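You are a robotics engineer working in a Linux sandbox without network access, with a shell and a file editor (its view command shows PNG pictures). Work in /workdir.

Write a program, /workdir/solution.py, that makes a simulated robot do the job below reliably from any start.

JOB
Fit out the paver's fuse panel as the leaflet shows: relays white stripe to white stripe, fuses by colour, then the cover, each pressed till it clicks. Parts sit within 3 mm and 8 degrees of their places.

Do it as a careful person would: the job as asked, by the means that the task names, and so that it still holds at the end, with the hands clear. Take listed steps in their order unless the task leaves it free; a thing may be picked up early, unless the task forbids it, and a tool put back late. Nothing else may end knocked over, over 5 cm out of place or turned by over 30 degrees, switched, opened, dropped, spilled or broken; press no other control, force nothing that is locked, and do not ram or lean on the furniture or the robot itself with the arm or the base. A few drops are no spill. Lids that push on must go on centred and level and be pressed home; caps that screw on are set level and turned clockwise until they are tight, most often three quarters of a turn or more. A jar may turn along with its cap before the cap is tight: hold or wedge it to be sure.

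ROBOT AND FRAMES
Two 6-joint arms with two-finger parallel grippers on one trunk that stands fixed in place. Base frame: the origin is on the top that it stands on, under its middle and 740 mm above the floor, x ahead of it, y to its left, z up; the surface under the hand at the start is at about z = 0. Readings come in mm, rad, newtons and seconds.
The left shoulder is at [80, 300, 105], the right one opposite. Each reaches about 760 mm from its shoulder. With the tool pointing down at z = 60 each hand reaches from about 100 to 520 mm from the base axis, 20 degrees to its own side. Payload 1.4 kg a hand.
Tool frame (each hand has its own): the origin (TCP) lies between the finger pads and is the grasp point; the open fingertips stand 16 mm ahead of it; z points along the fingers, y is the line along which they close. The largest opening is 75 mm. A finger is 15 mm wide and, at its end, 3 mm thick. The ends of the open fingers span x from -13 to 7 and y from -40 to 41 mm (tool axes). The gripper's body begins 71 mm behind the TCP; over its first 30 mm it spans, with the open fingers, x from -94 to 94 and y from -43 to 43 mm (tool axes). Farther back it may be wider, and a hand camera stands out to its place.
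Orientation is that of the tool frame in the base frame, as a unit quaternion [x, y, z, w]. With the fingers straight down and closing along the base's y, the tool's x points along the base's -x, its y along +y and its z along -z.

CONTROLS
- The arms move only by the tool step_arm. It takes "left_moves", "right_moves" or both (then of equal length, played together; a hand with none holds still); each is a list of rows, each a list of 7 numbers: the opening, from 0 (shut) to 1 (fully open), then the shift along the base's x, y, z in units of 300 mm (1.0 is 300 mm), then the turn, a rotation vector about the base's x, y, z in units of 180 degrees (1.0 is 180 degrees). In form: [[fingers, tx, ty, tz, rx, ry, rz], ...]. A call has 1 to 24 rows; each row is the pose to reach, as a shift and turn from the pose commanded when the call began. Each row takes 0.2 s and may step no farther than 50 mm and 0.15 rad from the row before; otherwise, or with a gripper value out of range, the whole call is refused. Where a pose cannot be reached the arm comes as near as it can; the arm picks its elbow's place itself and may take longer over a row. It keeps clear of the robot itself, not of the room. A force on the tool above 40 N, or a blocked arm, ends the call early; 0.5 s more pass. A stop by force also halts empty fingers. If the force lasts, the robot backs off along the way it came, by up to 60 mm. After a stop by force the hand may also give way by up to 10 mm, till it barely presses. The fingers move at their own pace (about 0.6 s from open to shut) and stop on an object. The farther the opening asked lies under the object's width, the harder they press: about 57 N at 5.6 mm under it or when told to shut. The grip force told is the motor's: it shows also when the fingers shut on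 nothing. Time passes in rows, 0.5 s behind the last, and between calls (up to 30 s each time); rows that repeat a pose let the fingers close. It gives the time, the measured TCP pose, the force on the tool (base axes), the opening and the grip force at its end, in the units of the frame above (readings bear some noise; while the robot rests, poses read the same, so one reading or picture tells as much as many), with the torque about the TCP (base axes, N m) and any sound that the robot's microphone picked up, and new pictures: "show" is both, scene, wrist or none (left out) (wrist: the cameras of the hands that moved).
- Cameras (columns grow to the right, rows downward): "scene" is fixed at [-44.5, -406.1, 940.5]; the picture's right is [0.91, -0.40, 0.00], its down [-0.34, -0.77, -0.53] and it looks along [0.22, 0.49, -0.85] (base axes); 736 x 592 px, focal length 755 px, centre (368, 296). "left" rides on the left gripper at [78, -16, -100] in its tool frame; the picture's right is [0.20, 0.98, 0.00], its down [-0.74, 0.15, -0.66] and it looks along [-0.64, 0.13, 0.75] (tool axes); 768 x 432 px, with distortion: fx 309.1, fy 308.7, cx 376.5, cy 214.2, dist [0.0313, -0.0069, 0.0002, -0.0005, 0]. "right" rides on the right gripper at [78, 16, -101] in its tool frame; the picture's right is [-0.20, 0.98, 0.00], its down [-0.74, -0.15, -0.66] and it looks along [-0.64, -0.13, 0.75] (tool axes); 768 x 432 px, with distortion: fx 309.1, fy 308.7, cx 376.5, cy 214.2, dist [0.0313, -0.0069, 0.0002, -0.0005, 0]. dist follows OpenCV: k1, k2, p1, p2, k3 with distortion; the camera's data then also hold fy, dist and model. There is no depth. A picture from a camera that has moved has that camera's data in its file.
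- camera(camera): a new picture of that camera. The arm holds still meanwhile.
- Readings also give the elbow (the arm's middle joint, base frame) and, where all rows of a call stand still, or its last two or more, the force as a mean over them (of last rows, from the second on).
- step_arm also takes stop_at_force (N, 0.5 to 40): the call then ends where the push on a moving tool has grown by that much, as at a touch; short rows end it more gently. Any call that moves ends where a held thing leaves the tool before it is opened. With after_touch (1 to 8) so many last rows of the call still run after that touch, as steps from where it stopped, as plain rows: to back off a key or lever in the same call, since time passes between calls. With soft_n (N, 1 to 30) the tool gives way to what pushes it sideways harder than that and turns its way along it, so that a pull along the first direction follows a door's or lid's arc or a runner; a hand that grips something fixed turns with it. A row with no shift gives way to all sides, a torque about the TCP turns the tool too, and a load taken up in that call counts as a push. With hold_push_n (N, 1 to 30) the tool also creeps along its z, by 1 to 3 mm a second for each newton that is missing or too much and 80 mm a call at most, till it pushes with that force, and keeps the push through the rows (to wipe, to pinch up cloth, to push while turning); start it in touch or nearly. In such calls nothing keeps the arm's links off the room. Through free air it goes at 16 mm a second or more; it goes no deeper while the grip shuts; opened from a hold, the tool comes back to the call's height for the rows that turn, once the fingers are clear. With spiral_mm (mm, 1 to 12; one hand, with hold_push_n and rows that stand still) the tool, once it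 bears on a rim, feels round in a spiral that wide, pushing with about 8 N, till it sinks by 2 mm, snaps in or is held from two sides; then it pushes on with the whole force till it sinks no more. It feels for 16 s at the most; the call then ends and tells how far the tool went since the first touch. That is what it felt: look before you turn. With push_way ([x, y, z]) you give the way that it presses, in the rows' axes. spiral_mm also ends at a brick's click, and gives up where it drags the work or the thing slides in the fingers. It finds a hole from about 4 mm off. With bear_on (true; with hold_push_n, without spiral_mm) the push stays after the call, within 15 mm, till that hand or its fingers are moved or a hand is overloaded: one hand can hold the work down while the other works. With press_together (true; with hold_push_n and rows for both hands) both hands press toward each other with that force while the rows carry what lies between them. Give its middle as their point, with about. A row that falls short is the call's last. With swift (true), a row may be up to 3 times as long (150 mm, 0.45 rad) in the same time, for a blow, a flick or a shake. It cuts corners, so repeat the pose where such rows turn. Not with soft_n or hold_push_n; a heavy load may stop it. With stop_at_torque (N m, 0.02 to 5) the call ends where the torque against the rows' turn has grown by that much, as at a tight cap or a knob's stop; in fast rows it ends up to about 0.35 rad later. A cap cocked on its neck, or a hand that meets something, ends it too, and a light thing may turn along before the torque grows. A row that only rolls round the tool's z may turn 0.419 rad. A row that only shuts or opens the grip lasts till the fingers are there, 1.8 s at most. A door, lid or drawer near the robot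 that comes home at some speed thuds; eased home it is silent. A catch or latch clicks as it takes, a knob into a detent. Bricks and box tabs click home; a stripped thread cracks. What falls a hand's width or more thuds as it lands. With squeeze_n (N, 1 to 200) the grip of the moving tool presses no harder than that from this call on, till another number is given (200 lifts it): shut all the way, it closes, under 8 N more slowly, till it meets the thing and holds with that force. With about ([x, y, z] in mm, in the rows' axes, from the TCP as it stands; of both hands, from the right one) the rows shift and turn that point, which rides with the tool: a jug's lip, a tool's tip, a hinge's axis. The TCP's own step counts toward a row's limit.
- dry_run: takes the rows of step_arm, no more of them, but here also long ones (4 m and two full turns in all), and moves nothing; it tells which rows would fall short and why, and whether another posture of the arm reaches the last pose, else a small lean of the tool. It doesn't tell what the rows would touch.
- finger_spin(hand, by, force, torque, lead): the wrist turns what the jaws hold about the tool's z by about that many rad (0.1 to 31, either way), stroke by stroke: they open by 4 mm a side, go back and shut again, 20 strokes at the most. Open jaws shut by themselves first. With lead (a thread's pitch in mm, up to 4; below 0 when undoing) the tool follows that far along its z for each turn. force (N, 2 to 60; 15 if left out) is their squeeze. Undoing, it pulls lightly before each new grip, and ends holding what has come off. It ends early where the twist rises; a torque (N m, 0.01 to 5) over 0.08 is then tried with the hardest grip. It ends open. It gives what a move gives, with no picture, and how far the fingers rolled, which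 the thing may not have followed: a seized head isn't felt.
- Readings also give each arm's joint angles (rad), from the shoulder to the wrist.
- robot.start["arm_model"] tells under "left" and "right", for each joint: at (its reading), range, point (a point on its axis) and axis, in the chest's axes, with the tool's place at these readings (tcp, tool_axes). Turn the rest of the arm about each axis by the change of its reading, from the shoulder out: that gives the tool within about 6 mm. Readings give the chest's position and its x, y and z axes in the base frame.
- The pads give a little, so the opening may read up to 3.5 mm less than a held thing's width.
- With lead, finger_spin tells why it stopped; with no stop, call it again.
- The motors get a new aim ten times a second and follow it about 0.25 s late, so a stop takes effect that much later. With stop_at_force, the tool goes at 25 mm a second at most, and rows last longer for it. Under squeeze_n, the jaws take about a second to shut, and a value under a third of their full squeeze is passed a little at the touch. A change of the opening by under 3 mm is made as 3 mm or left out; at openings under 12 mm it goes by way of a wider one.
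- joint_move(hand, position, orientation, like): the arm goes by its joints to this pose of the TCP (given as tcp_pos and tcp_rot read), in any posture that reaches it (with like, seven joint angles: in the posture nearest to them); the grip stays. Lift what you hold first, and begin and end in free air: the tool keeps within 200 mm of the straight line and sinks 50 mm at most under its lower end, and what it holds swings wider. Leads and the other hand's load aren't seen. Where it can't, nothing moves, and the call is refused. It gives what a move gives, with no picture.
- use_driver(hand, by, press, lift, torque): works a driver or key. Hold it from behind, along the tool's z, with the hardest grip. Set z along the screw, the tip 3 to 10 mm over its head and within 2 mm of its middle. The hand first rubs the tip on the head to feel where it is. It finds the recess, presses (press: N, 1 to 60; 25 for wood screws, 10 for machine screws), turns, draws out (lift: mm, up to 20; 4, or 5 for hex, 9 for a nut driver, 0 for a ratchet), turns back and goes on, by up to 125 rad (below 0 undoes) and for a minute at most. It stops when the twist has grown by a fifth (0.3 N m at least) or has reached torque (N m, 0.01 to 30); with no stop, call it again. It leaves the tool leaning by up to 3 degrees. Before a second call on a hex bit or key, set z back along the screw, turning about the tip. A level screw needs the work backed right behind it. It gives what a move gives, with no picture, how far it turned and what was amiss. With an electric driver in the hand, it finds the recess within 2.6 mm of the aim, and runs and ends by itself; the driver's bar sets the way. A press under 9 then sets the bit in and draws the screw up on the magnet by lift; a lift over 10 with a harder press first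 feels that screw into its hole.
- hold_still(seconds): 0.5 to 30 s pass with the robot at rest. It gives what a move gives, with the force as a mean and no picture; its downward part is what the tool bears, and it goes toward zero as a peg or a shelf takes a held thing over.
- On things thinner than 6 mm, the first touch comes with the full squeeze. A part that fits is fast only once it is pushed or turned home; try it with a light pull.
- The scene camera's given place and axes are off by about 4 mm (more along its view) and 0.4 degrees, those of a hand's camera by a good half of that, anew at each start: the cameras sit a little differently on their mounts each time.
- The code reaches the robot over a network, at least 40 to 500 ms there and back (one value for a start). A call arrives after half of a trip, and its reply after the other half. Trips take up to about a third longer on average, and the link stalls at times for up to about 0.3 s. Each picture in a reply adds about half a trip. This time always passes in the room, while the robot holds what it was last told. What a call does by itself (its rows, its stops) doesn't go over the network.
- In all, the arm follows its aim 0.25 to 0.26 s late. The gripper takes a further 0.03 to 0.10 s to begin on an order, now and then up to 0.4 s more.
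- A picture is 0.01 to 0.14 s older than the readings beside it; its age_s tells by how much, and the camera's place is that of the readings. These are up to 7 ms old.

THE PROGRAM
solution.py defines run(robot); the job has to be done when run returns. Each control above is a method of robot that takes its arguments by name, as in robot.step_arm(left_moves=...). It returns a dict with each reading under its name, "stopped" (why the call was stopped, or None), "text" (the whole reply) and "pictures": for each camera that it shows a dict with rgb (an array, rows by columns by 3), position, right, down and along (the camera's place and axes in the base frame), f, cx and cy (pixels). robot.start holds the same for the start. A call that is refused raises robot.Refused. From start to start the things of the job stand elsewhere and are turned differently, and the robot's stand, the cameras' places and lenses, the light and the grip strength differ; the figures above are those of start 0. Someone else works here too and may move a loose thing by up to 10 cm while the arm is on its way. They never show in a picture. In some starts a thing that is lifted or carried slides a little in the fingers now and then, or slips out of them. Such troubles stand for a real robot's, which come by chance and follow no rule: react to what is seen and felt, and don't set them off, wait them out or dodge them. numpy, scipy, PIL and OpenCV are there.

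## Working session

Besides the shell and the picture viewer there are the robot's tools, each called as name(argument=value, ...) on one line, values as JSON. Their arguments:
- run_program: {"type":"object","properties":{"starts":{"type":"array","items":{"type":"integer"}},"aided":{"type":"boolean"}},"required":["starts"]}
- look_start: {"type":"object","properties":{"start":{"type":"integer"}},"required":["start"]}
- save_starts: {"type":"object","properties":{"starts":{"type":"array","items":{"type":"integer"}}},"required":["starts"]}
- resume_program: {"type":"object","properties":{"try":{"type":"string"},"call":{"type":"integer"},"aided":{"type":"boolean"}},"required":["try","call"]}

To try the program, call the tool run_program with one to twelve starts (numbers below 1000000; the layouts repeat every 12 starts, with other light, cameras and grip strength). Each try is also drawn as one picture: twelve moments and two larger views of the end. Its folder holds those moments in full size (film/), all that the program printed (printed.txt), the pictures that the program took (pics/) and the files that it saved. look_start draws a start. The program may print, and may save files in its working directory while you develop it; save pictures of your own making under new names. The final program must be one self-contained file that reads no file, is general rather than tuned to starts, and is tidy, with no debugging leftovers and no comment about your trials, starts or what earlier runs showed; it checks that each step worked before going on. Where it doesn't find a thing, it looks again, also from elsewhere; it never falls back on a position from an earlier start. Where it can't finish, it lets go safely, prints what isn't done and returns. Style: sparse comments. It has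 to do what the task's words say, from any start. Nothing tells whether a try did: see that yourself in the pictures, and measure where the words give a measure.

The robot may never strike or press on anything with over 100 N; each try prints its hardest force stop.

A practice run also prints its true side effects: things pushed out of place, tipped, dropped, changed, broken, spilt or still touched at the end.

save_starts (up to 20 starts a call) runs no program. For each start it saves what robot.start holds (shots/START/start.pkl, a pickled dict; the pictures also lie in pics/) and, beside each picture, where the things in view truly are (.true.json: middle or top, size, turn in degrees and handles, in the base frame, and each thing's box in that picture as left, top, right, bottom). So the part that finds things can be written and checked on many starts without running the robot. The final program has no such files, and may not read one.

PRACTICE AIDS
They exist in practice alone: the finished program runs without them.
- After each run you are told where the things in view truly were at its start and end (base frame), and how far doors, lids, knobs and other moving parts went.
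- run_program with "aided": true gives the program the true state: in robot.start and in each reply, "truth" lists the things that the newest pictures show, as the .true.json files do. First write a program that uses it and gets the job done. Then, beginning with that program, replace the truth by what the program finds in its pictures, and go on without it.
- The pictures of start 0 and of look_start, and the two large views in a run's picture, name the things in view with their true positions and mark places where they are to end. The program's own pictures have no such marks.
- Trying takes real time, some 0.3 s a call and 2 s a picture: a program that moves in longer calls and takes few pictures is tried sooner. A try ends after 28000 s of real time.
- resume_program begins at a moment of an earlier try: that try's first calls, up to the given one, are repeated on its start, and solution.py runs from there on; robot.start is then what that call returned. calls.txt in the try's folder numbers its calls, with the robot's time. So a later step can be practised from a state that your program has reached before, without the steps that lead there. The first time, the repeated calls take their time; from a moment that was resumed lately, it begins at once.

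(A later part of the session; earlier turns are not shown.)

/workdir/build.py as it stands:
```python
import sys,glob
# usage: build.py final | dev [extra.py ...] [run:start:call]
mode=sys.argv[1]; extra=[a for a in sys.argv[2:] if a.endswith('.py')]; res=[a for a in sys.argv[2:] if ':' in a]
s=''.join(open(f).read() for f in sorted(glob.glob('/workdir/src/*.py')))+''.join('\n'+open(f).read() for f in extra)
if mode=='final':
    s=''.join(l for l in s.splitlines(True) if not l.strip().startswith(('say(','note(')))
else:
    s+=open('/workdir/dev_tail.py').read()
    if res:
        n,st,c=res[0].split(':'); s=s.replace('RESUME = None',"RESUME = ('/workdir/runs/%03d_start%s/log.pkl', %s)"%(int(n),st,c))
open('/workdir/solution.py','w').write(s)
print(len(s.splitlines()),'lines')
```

run_program(starts=[29], aided=true)

```text
start 29: the program ran to its end; ended at 308 s after 72 calls; force stops 0; side effects: none; picture: runs/014_start29/film.png
truly, at the start (base frame, mm): orange fuse middle [271.0, -392.0, 4.0], turned -41.0 degrees; yellow fuse middle [324.0, -338.0, 4.0], turned -103.0 degrees; green fuse middle [387.0, -363.0, 4.0], turned 179.0 degrees; blue fuse middle [570.0, -290.0, 4.0], turned 74.0 degrees; green fuse middle [443.0, -458.0, 4.0], turned 29.0 degrees; red fuse middle [541.0, -355.0, 4.0], turned 41.0 degrees; grey relay middle [172.0, -49.0, 14.0], turned 13.0 degrees; brown relay middle [331.0, -226.0, 14.0], turned 128.0 degrees; grey relay middle [214.0, -178.0, 14.0], turned -76.0 degrees; fuse panel cover middle [293.0, 143.0, 18.0], turned -28.0 degrees; contact cleaner can middle [293.0, 435.0, 99.0], turned -25.0 degrees; fuse panel leaflet middle [605.0, -63.0, 133.0], turned -49.0 degrees
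truly, at the end (base frame, mm): orange fuse middle [271.0, -392.0, 4.0], turned -41.0 degrees; yellow fuse middle [324.0, -338.0, 4.0], turned -103.0 degrees; green fuse middle [387.0, -363.0, 4.0], turned 179.0 degrees; blue fuse middle [570.0, -290.0, 4.0], turned 74.0 degrees; green fuse middle [443.0, -458.0, 4.0], turned 29.0 degrees; red fuse middle [541.0, -355.0, 4.0], turned 41.0 degrees; grey relay middle [172.0, -49.0, 14.0], turned 13.0 degrees; brown relay middle [331.0, -226.0, 14.0], turned 128.0 degrees; grey relay middle [214.0, -178.0, 14.0], turned -76.0 degrees; fuse panel cover middle [293.0, 143.0, 18.0], turned -28.0 degrees; contact cleaner can middle [293.0, 435.0, 99.0], turned -25.0 degrees; penetrating oil can middle [-11.0, 739.0, 99.0], turned -45.0 degrees; fuse panel leaflet middle [605.0, -63.0, 133.0], turned -49.0 degrees
[68] sight right reach 1.11 [-0.47 -0.44 -0.16 -0.03  0.07  0.03]
[69] sight right reach 1.05 [ 0.3   1.1  -0.36  0.02 -0.03 -0.13]
[72] sight right reach 1.43 [ 3.07 -1.31 -1.36  0.18  0.22  0.36]

calls 73 pics 48 cpu 13
```

```bash
cd /workdir; cat runs/014_start29/say.txt
```

```text
[6] sight right reach 8.00 [-0.99 -5.87 -0.46 -0.43  2.6   0.24]
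[7] sight right reach 19.03 [ 2.4  -0.33  1.19  0.16 -0.53 -0.36]
[8] sight right reach 12.81 [ 1.44  3.65  0.15  0.61 -0.4   0.15]
[9] sight right reach 5.80 [-0.27  0.76 -0.23  0.03 -0.13  0.02]
[10] sight right reach 2.99 [ 0.74  0.53 -0.    0.24 -0.14  0.01]
[12] sight right reach 2.67 [-0.2  -0.08  0.17  0.02  0.18  0.07]
[13] sight right reach 1.93 [-0.74 -0.22 -1.12 -0.07  0.06  0.  ]
[14] sight right reach 2.16 [-0.19 -0.7   0.13  0.06  0.19 -0.05]
[16] sight right reach 2.30 [-0.05  0.22  0.75  0.01 -0.    0.07]
[27] sight left reach 8.00 [-1.45 -9.23  7.46 -2.46 -0.75 -0.55]
[29] sight left reach 24.38 [-2.25  5.9  -5.03  0.23 -0.67  0.05]
[31] sight left reach 18.92 [ 1.93 -1.74  1.52 -0.08  0.29  0.22]
[33] sight left reach 4.06 [ 2.05 -0.7   0.91 -0.02 -0.22  0.01]
[34] sight left reach 1.88 [-0.75  0.47 -0.74  0.16 -0.03 -0.02]
[36] sight left reach 2.97 [ 1.08 -0.41  0.57 -0.04  0.35 -0.15]
[38] sight left reach 1.53 [ 0.65 -0.38  0.15  0.11  0.05  0.01]
[39] sight left reach 1.22 [-0.29  0.26 -0.22  0.04 -0.16  0.06]
[41] sight left reach 2.30 [ 0.72 -0.23 -0.11  0.04  0.24 -0.01]
[44] sight left reach 3.34 [ 0.83  0.02  0.71 -0.15 -0.06 -0.09]
[44] views 25 uncovered 62 of 752
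[44] panel [ 410.25 -154.37    0.  ] 44.92
[48] sight left reach 2.18 [-0.23 -0.39  0.35  0.13  0.45  0.08]
[49] sight left reach 1.26 [ 0.19  0.48 -0.36 -0.05 -0.05 -0.05]
[52] sight left reach 1.43 [ 0.54  0.64 -0.12  0.01  0.1  -0.06]
[53] sight left reach 1.07 [-0.42 -0.84 -0.02 -0.08 -0.07  0.02]
[58] sight right reach 1.58 [-1.05  0.27 -0.21  0.12  0.14 -0.02]
[67] sight right reach 1.76 [-0.23  0.14 -0.48  0.08  0.2  -0.05]
[68] sight right reach 1.11 [-0.47 -0.44 -0.16 -0.03  0.07  0.03]
[69] sight right reach 1.05 [ 0.3   1.1  -0.36  0.02 -0.03 -0.13]
[72] sight right reach 1.43 [ 3.07 -1.31 -1.36  0.18  0.22  0.36]
```

```bash
cd /workdir && ls -la . src exp runs && wc -l src/*.py exp/*.py dev_tail.py build.py
```

```text
.:
total 92
drwxr-xr-x  9 agent agent  4096 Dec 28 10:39 .
drwxr-xr-x 22 root  root   4096 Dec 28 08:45 ..
-rw-r--r--  1 agent agent   688 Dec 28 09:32 build.py
-rw-r--r--  1 agent agent  2673 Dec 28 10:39 dev_tail.py
drwxr-xr-x  2 agent agent  4096 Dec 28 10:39 exp
drwxr-xr-x  2 agent agent  4096 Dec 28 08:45 pics
drwxr-xr-x 28 agent agent  4096 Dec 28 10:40 runs
drwxr-xr-x 14 agent agent  4096 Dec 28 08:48 shots
-rw-r--r--  1 agent agent 43525 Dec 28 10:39 solution.py
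drwxr-xr-x  2 agent agent  4096 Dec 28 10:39 src
drwxr-xr-x  3 agent agent  4096 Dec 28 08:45 start0
drwxr-xr-x  2 agent agent  4096 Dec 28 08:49 v

exp:
total 320
drwxr-xr-x 2 agent agent   4096 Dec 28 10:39 .
drwxr-xr-x 9 agent agent   4096 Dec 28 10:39 ..
-rw-r--r-- 1 agent agent  13914 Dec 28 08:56 ba1.pkl
-rw-r--r-- 1 agent agent   3404 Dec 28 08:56 ba1.py
-rw-r--r-- 1 agent agent   4388 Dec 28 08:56 ba2.pkl
-rw-r--r-- 1 agent agent   1479 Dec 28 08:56 ba2.py
-rw-r--r-- 1 agent agent   3400 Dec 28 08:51 base0.py
-rw-r--r-- 1 agent agent 182016 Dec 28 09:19 cal.pkl
-rw-r--r-- 1 agent agent   1235 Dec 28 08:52 e1.py
-rw-r--r-- 1 agent agent    452 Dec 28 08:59 e2.py
-rw-r--r-- 1 agent agent   2318 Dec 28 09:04 e3.py
-rw-r--r-- 1 agent agent   3381 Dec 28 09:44 e4.py
-rw-r--r-- 1 agent agent   1787 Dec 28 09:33 e4run.py
-rw-r--r-- 1 agent agent   1511 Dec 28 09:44 e5run.py
-rw-r--r-- 1 agent agent   3568 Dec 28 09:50 e6run.py
-rw-r--r-- 1 agent agent   4478 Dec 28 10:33 e7run.py
-rw-r--r-- 1 agent agent    869 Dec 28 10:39 e8run.py
-rw-r--r-- 1 agent agent   1071 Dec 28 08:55 geo.py
-rw-r--r-- 1 agent agent   1222 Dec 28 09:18 kin.py
-rw-r--r-- 1 agent agent    320 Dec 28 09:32 lib.py
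-rw-r--r-- 1 agent agent    794 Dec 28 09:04 panels.pkl
-rw-r--r-- 1 agent agent    881 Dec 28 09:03 t1.py
-rw-r--r-- 1 agent agent   1218 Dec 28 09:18 t2.py
-rw-r--r-- 1 agent agent    939 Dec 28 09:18 t3.py
-rw-r--r-- 1 agent agent    953 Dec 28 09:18 t4.py
-rw-r--r-- 1 agent agent   2703 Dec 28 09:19 t5.py
-rw-r--r-- 1 agent agent   1280 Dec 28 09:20 t6.py
-rw-r--r-- 1 agent agent    748 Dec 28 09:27 t7.py
-rw-r--r-- 1 agent agent   1426 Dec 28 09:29 t8.py
-rw-r--r-- 1 agent agent   1326 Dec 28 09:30 t9.py
-rw-r--r-- 1 agent agent   1086 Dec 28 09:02 util.py

runs:
total 112
drwxr-xr-x 28 agent agent 4096 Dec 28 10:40 .
drwxr-xr-x  9 agent agent 4096 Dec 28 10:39 ..
drwxr-xr-x  3 agent agent 4096 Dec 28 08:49 002_start2
drwxr-xr-x  4 agent agent 4096 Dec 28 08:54 003_start0
drwxr-xr-x  4 agent agent 4096 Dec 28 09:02 004_start12
drwxr-xr-x  4 agent agent 4096 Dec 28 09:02 004_start13
drwxr-xr-x  4 agent agent 4096 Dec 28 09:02 004_start14
drwxr-xr-x  4 agent agent 4096 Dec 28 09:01 004_start15
drwxr-xr-x  4 agent agent 4096 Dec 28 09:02 004_start16
drwxr-xr-x  4 agent agent 4096 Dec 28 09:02 004_start17
drwxr-xr-x  4 agent agent 4096 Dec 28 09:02 004_start18
drwxr-xr-x  4 agent agent 4096 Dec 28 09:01 004_start19
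drwxr-xr-x  4 agent agent 4096 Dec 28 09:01 004_start20
drwxr-xr-x  4 agent agent 4096 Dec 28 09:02 004_start21
drwxr-xr-x  4 agent agent 4096 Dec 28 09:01 004_start22
drwxr-xr-x  4 agent agent 4096 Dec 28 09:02 004_start23
drwxr-xr-x  4 agent agent 4096 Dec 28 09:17 005_start13
drwxr-xr-x  4 agent agent 4096 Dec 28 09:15 005_start14
drwxr-xr-x  4 agent agent 4096 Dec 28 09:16 005_start23
drwxr-xr-x  4 agent agent 4096 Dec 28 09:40 006_start0
drwxr-xr-x  4 agent agent 4096 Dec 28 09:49 007_start0
drwxr-xr-x  4 agent agent 4096 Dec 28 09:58 008_start0
drwxr-xr-x  4 agent agent 4096 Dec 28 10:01 009_start0
drwxr-xr-x  4 agent agent 4096 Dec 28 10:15 010_start0
drwxr-xr-x  4 agent agent 4096 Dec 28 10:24 011_start0
drwxr-xr-x  4 agent agent 4096 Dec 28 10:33 012_start0
drwxr-xr-x  4 agent agent 4096 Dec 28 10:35 013_start0
drwxr-xr-x  4 agent agent 4096 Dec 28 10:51 014_start29

src:
total 64
drwxr-xr-x 2 agent agent  4096 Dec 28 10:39 .
drwxr-xr-x 9 agent agent  4096 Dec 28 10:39 ..
-rw-r--r-- 1 agent agent  4700 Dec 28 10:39 a_geom.py
-rw-r--r-- 1 agent agent  8425 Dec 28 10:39 b_panel.py
-rw-r--r-- 1 agent agent 12326 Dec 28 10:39 c_arm.py
-rw-r--r-- 1 agent agent  4815 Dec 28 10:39 d_room.py
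-rw-r--r-- 1 agent agent  9716 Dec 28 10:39 g_bench.py
  153 src/a_geom.py
  176 src/b_panel.py
  255 src/c_arm.py
  109 src/d_room.py
  194 src/g_bench.py
   75 exp/ba1.py
   32 exp/ba2.py
   75 exp/base0.py
   22 exp/e1.py
   10 exp/e2.py
   45 exp/e3.py
   65 exp/e4.py
   34 exp/e4run.py
   27 exp/e5run.py
   64 exp/e6run.py
   76 exp/e7run.py
   18 exp/e8run.py
   18 exp/geo.py
   23 exp/kin.py
    6 exp/lib.py
   20 exp/t1.py
   25 exp/t2.py
   17 exp/t3.py
   18 exp/t4.py
   50 exp/t5.py
   22 exp/t6.py
   18 exp/t7.py
   27 exp/t8.py
   23 exp/t9.py
   22 exp/util.py
   75 dev_tail.py
   12 build.py
 1806 total
```

```bash
cd /workdir && cat src/a_geom.py src/b_panel.py
```

```text
"""Fit out the paver's fuse panel: relays, fuses, cover."""
import functools
import itertools
import math

import cv2
import numpy as np
from scipy.spatial.transform import Rotation

norm = np.linalg.norm
UP = np.array([0., 0., 1.])


# ---------------------------------------------------------------- geometry

def rotation(vector):
    return cv2.Rodrigues(np.array(vector, float))[0]


def rotvec(R):
    return Rotation.from_matrix(R).as_rotvec()


def cos_sin(deg):
    return math.cos(math.radians(deg)), math.sin(math.radians(deg))


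def rx(deg):
    c, s = cos_sin(deg)
    return np.array([[1, 0, 0], [0, c, -s], [0, s, c]])


def ry(deg):
    c, s = cos_sin(deg)
    return np.array([[c, 0, s], [0, 1, 0], [-s, 0, c]])


def rz(deg):
    c, s = cos_sin(deg)
    return np.array([[c, -s, 0], [s, c, 0], [0, 0, 1]])


def wrap(deg):
    return (deg + 180) % 360 - 180


def frame(R=None, p=(0, 0, 0)):
    T = np.eye(4)
    if R is not None:
        T[:3, :3] = R
    T[:3, 3] = p
    return T


def shift(x=0., y=0., z=0.):
    return frame(None, (x, y, z))


def inv(T):
    return frame(T[:3, :3].T, -T[:3, :3].T @ T[:3, 3])


def apply(T, points):
    return np.asarray(points, float) @ T[:3, :3].T + T[:3, 3]


def nudged(T, step):
    """T moved by step[:3] and turned about its own origin by step[3:], in base axes."""
    return frame(rotation(step[3:]) @ T[:3, :3], T[:3, 3] + step[:3])


def gap(A, B):
    """The step that takes B to A."""
    return np.r_[A[:3, 3] - B[:3, 3], rotvec(A[:3, :3] @ B[:3, :3].T)]


def unit(v):
    return v / np.maximum(norm(v, axis=-1, keepdims=True), 1e-9)


def heading(v):
    return math.degrees(math.atan2(v[1], v[0]))


def angle(a, b):
    return float(np.degrees(np.arccos(np.clip(unit(a) @ unit(b), -1, 1))))


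def tool(p, yaw=0., pitch=0., roll=0.):
    """Fingers down, camera looking along yaw; pitch swings the fingers that way."""
    return frame(rz(yaw) @ ry(-pitch) @ rx(roll) @ np.diag([-1., 1., -1.]), p)


def corners(lo, hi):
    return np.array(list(itertools.product(*zip(lo, hi))), float)


# ---------------------------------------------------------------- pictures

class View:
    """A picture with its lens and the best estimate of its camera's pose."""

    def __init__(self, picture):
        self.rgb = np.ascontiguousarray(picture['rgb'], np.uint8)
        self.size = np.array(self.rgb.shape[1::-1])
        self.f = np.array([picture['f'], picture.get('fy', picture['f'])], float)
        self.c = np.array([picture['cx'], picture['cy']], float)
        self.dist = np.array(picture.get('dist', np.zeros(5)), float)
        axes = np.array([picture['right'], picture['down'], picture['along']], float).T
        self.read = frame(Rotation.from_matrix(axes).as_matrix(), picture['position'])
        self.pose = self.read
        self.blind = np.zeros(self.rgb.shape[:2], np.uint8)

    def project(self, points, pose=None):
        X = apply(inv(self.pose if pose is None else pose), points)
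        z = np.maximum(X[..., 2], 5.)
        x, y = X[..., 0] / z, X[..., 1] / z
        k1, k2, p1, p2, k3 = self.dist
        r = np.minimum(x * x + y * y, 3.)
        g = 1 + r * (k1 + r * (k2 + r * k3))
        u = x * g + 2 * p1 * x * y + p2 * (r + 2 * x * x)
        v = y * g + 2 * p2 * x * y + p1 * (r + 2 * y * y)
        return np.stack([u, v], -1) * self.f + self.c

    def rays(self, pixels):
        K = np.array([[self.f[0], 0, self.c[0]], [0, self.f[1], self.c[1]], [0, 0, 1]])
        xy = cv2.undistortPoints(np.array(pixels, float).reshape(-1, 1, 2), K, self.dist)[:, 0]
        return unit(np.c_[xy, np.ones(len(xy))] @ self.pose[:3, :3].T)

    def on_level(self, pixels, z):
        rays, eye = self.rays(pixels), self.pose[:3, 3]
        return eye + rays * ((z - eye[2]) / np.minimum(rays[:, 2], -1e-3))[:, None]

    def sample(self, pixels, image=None, border=0):
        p = np.asarray(pixels, np.float32)
        image = self.rgb if image is None else image
        flat = p if p.ndim == 3 else p.reshape(1, -1, 2)
        out = cv2.remap(image, flat, None, cv2.INTER_LINEAR, borderValue=(border,) * 4)
        return out.reshape(p.shape[:-1] + image.shape[2:]).astype(np.float32, copy=False)

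    def sees(self, pixels):
        return self.sample(pixels, self.blind, 255) == 0

    def hide(self, points, grow):
        """Marks the outline of a convex body as blind."""
        hull = cv2.convexHull(self.project(points).round().astype(np.int32))
        cv2.fillConvexPoly(self.blind, hull, 255)
        cv2.polylines(self.blind, [hull], True, 255, 2 * grow)


def grid(xs, ys, z):
    X, Y = np.meshgrid(xs, ys, indexing='ij')
    return np.stack([X, Y, np.full(X.shape, float(z))], -1)


# ---------------------------------------------------------------- the panel
# Panel frame: on the table under the block's middle, x towards the colour tags, y towards the relays.

BLOCK_TOP = 36.
SLOT_Y = -15. - 19. * np.arange(6)
SOCKET_Y = 99. - 40. * np.arange(3)
SLOT_COLOURS = ('orange', 'yellow', 'green', 'blue', 'green', 'red')
SOCKET_COLOURS = ('grey', 'brown', 'grey')
HUES = dict(red=357., orange=22., yellow=51., green=135., blue=222.)

# Printed marks: middle, half sizes and inked area. Tags, numbers, stripes, names, plate lettering.
MARKS = np.array(
    [(20.5, y, BLOCK_TOP, 3., 5., 51.) for y in SLOT_Y]
    + [(-20.5, y + d, BLOCK_TOP, 3.5, 5.5, a)
       for y, d, a in zip(SLOT_Y, (-.2, -.1, -.15, .1, -.15, 0.), (49, 50, 53, 55, 55, 56))]
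    + [(-20.3, y, BLOCK_TOP, 2., 10.5, 80.) for y in SOCKET_Y]
    + [(21.15, 98.85, BLOCK_TOP, 3.2, 9., 80.), (21.1, 58.95, BLOCK_TOP, 2.6, 12., 94.),
       (21.1, 18.7, BLOCK_TOP, 3.2, 12., 108.)]
    + [(-41.75, 17.95, BLOCK_TOP - 26., 4.5, 21., 255.), (-41.95, -25.3, BLOCK_TOP - 26., 4.5, 13., 131.)])


def hue_sat(rgb):
    hsv = cv2.cvtColor(np.asarray(rgb, np.float32).reshape(-1, 1, 3) / 255, cv2.COLOR_RGB2HSV)
    hsv = hsv.reshape(np.shape(rgb))
    return hsv[..., 0], hsv[..., 1]


def hue_gap(a, b):
    return np.abs(wrap(a - b))


def bright_spots(view, where, xs, ys):
    """Small bright patches at the block's height: places in the frame `where`, and colours."""
    pixels = view.project(apply(where, grid(xs, ys, BLOCK_TOP)))
    image = view.sample(pixels)
    value = cv2.GaussianBlur(image.max(2), (0, 0), 1.)
    value[~view.sees(pixels)] = 255
    ground = cv2.morphologyEx(value, cv2.MORPH_OPEN, np.ones((13, 13)))
    peak = cv2.dilate(value, np.ones((7, 7)))
    mask = (value - ground > np.maximum(.22 * ground, 16)) & (value > (ground + peak) / 2 - 6)
    count, labels, stats, middles = cv2.connectedComponentsWithStats(
        cv2.morphologyEx(mask.astype(np.uint8), cv2.MORPH_CLOSE, np.ones((3, 3))))
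    places, colours = [], []
    for k in range(1, count):
        x, y, w, h, area = stats[k]
        if 20 < area < 260 and max(w, h) < 34:
            places.append((xs[0] + middles[k, 1], ys[0] + middles[k, 0]))
            colours.append(image[y:y + h, x:x + w][labels[y:y + h, x:x + w] == k].mean(0))
    return np.array(places).reshape(-1, 2), np.array(colours).reshape(-1, 3)


def match_marks(places, colours, guess, gate):
    """Pairs of mark and spot under a map of the marks onto the spots."""
    hue, sat = hue_sat(colours)
    far = norm(guess[:, None] - places[None], axis=2)
    for k, name in enumerate(SLOT_COLOURS):
        far[k, (hue_gap(hue, HUES[name]) > 24) | (sat < .3)] = 1e3
    far[6:, sat > .45] = 1e3
    return [(k, j) for k, j in enumerate(far.argmin(1)) if far[k, j] < gate]


def grow_match(places, colours, pairs):
    model = np.c_[MARKS[:18, :2], np.ones(18)]
    for gate in (5., 4.5, 4.):
        k, j = np.array(pairs).T
        a, b = model[k, 0] + 1j * model[k, 1], places[j] @ [1, 1j]
        scale = np.vdot(a - a.mean(), b - b.mean()) / max(np.vdot(a - a.mean(), a - a.mean()).real, 1e-9)
        z = (model[:, 0] + 1j * model[:, 1] - a.mean()) * (scale if len(k) > 1 else 1) + b.mean()
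        guess = np.c_[z.real, z.imag]
        if len(k) > 5 and np.ptp(model[k, 0]) > 30 and np.ptp(model[k, 1]) > 50:
            guess = model @ np.linalg.lstsq(model[k], places[j], rcond=None)[0]
        pairs = match_marks(places, colours, guess, gate)
        if len(pairs) < 2:
            break
    return pairs


def solve_camera(view, points, pixels, noise, prior, spread):
    """The camera's pose that best explains known points, and what they tell of it."""
    pose = view.pose
    hold = np.diag(1 / np.square(spread))
    for _ in range(8):
        now = view.project(points, pose)
        J = np.stack([(view.project(points, nudged(pose, 1e-4 * e)) - now) / 1e-4 for e in np.eye(6)], -1)
        miss = norm(pixels - now, axis=1)
        scale = np.maximum(2 * noise, 2 * np.median(miss))
        weight = 1 / noise ** 2 / (1 + (miss / scale) ** 2) ** 2
        info = np.einsum('n,nai,naj->ij', weight, J, J)
        pull = np.einsum('n,nai,na->i', weight, J, pixels - now)
        pose = nudged(pose, np.linalg.solve(info + hold, pull + hold @ gap(prior, pose)))
    return pose, info, norm(pixels - view.project(points, pose), axis=1)


def find_panel(view, stand):
    """Searches a whole picture for the panel; its pose as this picture has it, or None."""
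    places, colours = bright_spots(view, stand, np.arange(130., 680.), np.arange(-480., 480.))
    if len(places) < 8:
        return None
    hue, sat = hue_sat(colours)
    tags = [np.flatnonzero((hue_gap(hue, HUES[c]) < 24) & (sat > .3)) for c in SLOT_COLOURS]
    best = []
    for a, b in itertools.combinations(range(6), 2):
        for i, j in itertools.product(tags[a], tags[b]):
            if .8 < norm(places[i] - places[j]) / (19. * (b - a)) < 1.25:
                best = max(best, grow_match(places, colours, [(a, i), (b, j)]), key=len)
    if len(best) < 9 or sum(k < 6 for k, _ in best) < 3:
        return None
    k, j = np.array(best).T
    a, b = MARKS[k, :2] @ [1, 1j], places[j] @ [1, 1j]
    turn = np.exp(1j * np.angle(np.vdot(a - a.mean(), b - b.mean())))
    origin = b.mean() - turn * a.mean()
    return stand @ frame(rz(np.angle(turn, deg=True)), (origin.real, origin.imag, 0))


def measure_mark(view, k, margin):
    x, y, z, hx, hy, inked = MARKS[k]
    step = .33
    xs, ys = np.arange(-hx - margin, hx + margin + .01, step), np.arange(-hy - margin, hy + margin + .01, step)
    for _ in range(4):
        patch = grid(x + xs - xs.mean(), y + ys - ys.mean(), z)
        pixels = view.project(patch)
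        image = view.sample(pixels)
        if k < 6:
            value = image @ np.float32([.2, .5, .3]) + .5 * np.ptp(image, axis=2)
        else:
            value = image.mean(2) if k < 18 else image[..., 0]
        rim = np.r_[value[0], value[-1], value[:, 0], value[:, -1]]
        ground, top = np.median(rim), np.percentile(value, 92)
        if top - ground < 16 or not view.sees(pixels[::3, ::3]).all():
            return None
        weight = np.clip((value - ground) / (top - ground) - .3, 0, .5)
        x, y = np.tensordot(weight, patch[..., :2], 2) / weight.sum()
    area = (weight > .2).sum() * step ** 2
    if np.percentile(np.abs(rim - ground), 97) > .42 * (top - ground) or not .72 < area / inked < 1.4:
        return None
    return view.project((x, y, z))


def match_panel(view, reach):
    """Marks and their pixels, for a view that may be off by up to `reach`."""
    places, colours = bright_spots(view, np.eye(4), np.arange(-35. - reach, 35. + reach),
                                   np.arange(-130. - reach, 125. + reach))
    best, score = [], 0.
    for k, j in itertools.product(range(18), range(len(places))):
        off = places[j] - MARKS[k, :2]
        if norm(off) < reach:
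            pairs = match_marks(places, colours, MARKS[:18, :2] + off, 3.5)
            if len(pairs) >= max(3, len(best) - 3):
                pairs = grow_match(places, colours, pairs)
                if len(pairs) - norm(off) / reach > score:
                    best, score = pairs, len(pairs) - norm(off) / reach
    k, j = np.array(best, int).reshape(-1, 2).T
    return k, view.project(np.c_[places[j], np.full(len(j), BLOCK_TOP)])


def sight_panel(view, usable, reach):
    """The camera's pose as the panel's marks give it, with its information matrix, or None."""
    prior, spread = view.pose, np.repeat([4 * reach, reach / 60], 3)
    try:
        if reach > 2.5:
            k, pixels = match_panel(view, reach + 3)
            if len(k) < 5:
                return None
            view.pose = solve_camera(view, MARKS[k, :3], pixels, np.full(len(k), .8), prior, spread)[0]
        for margin in (2.2, 1.8):
            found = {k: measure_mark(view, k, margin) for k in np.flatnonzero(usable)}
            k = np.array([k for k in found if found[k] is not None], int)
            if len(k) < 6:
                return None
            view.pose, info, miss = solve_camera(view, MARKS[k, :3], np.array([found[i] for i in k]),
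                                                 np.where(k < 18, .15, .25), prior, spread)
        return (view.pose, info) if (miss < .6).sum() >= max(6, .7 * len(k)) else None
    finally:
        view.pose = prior
```

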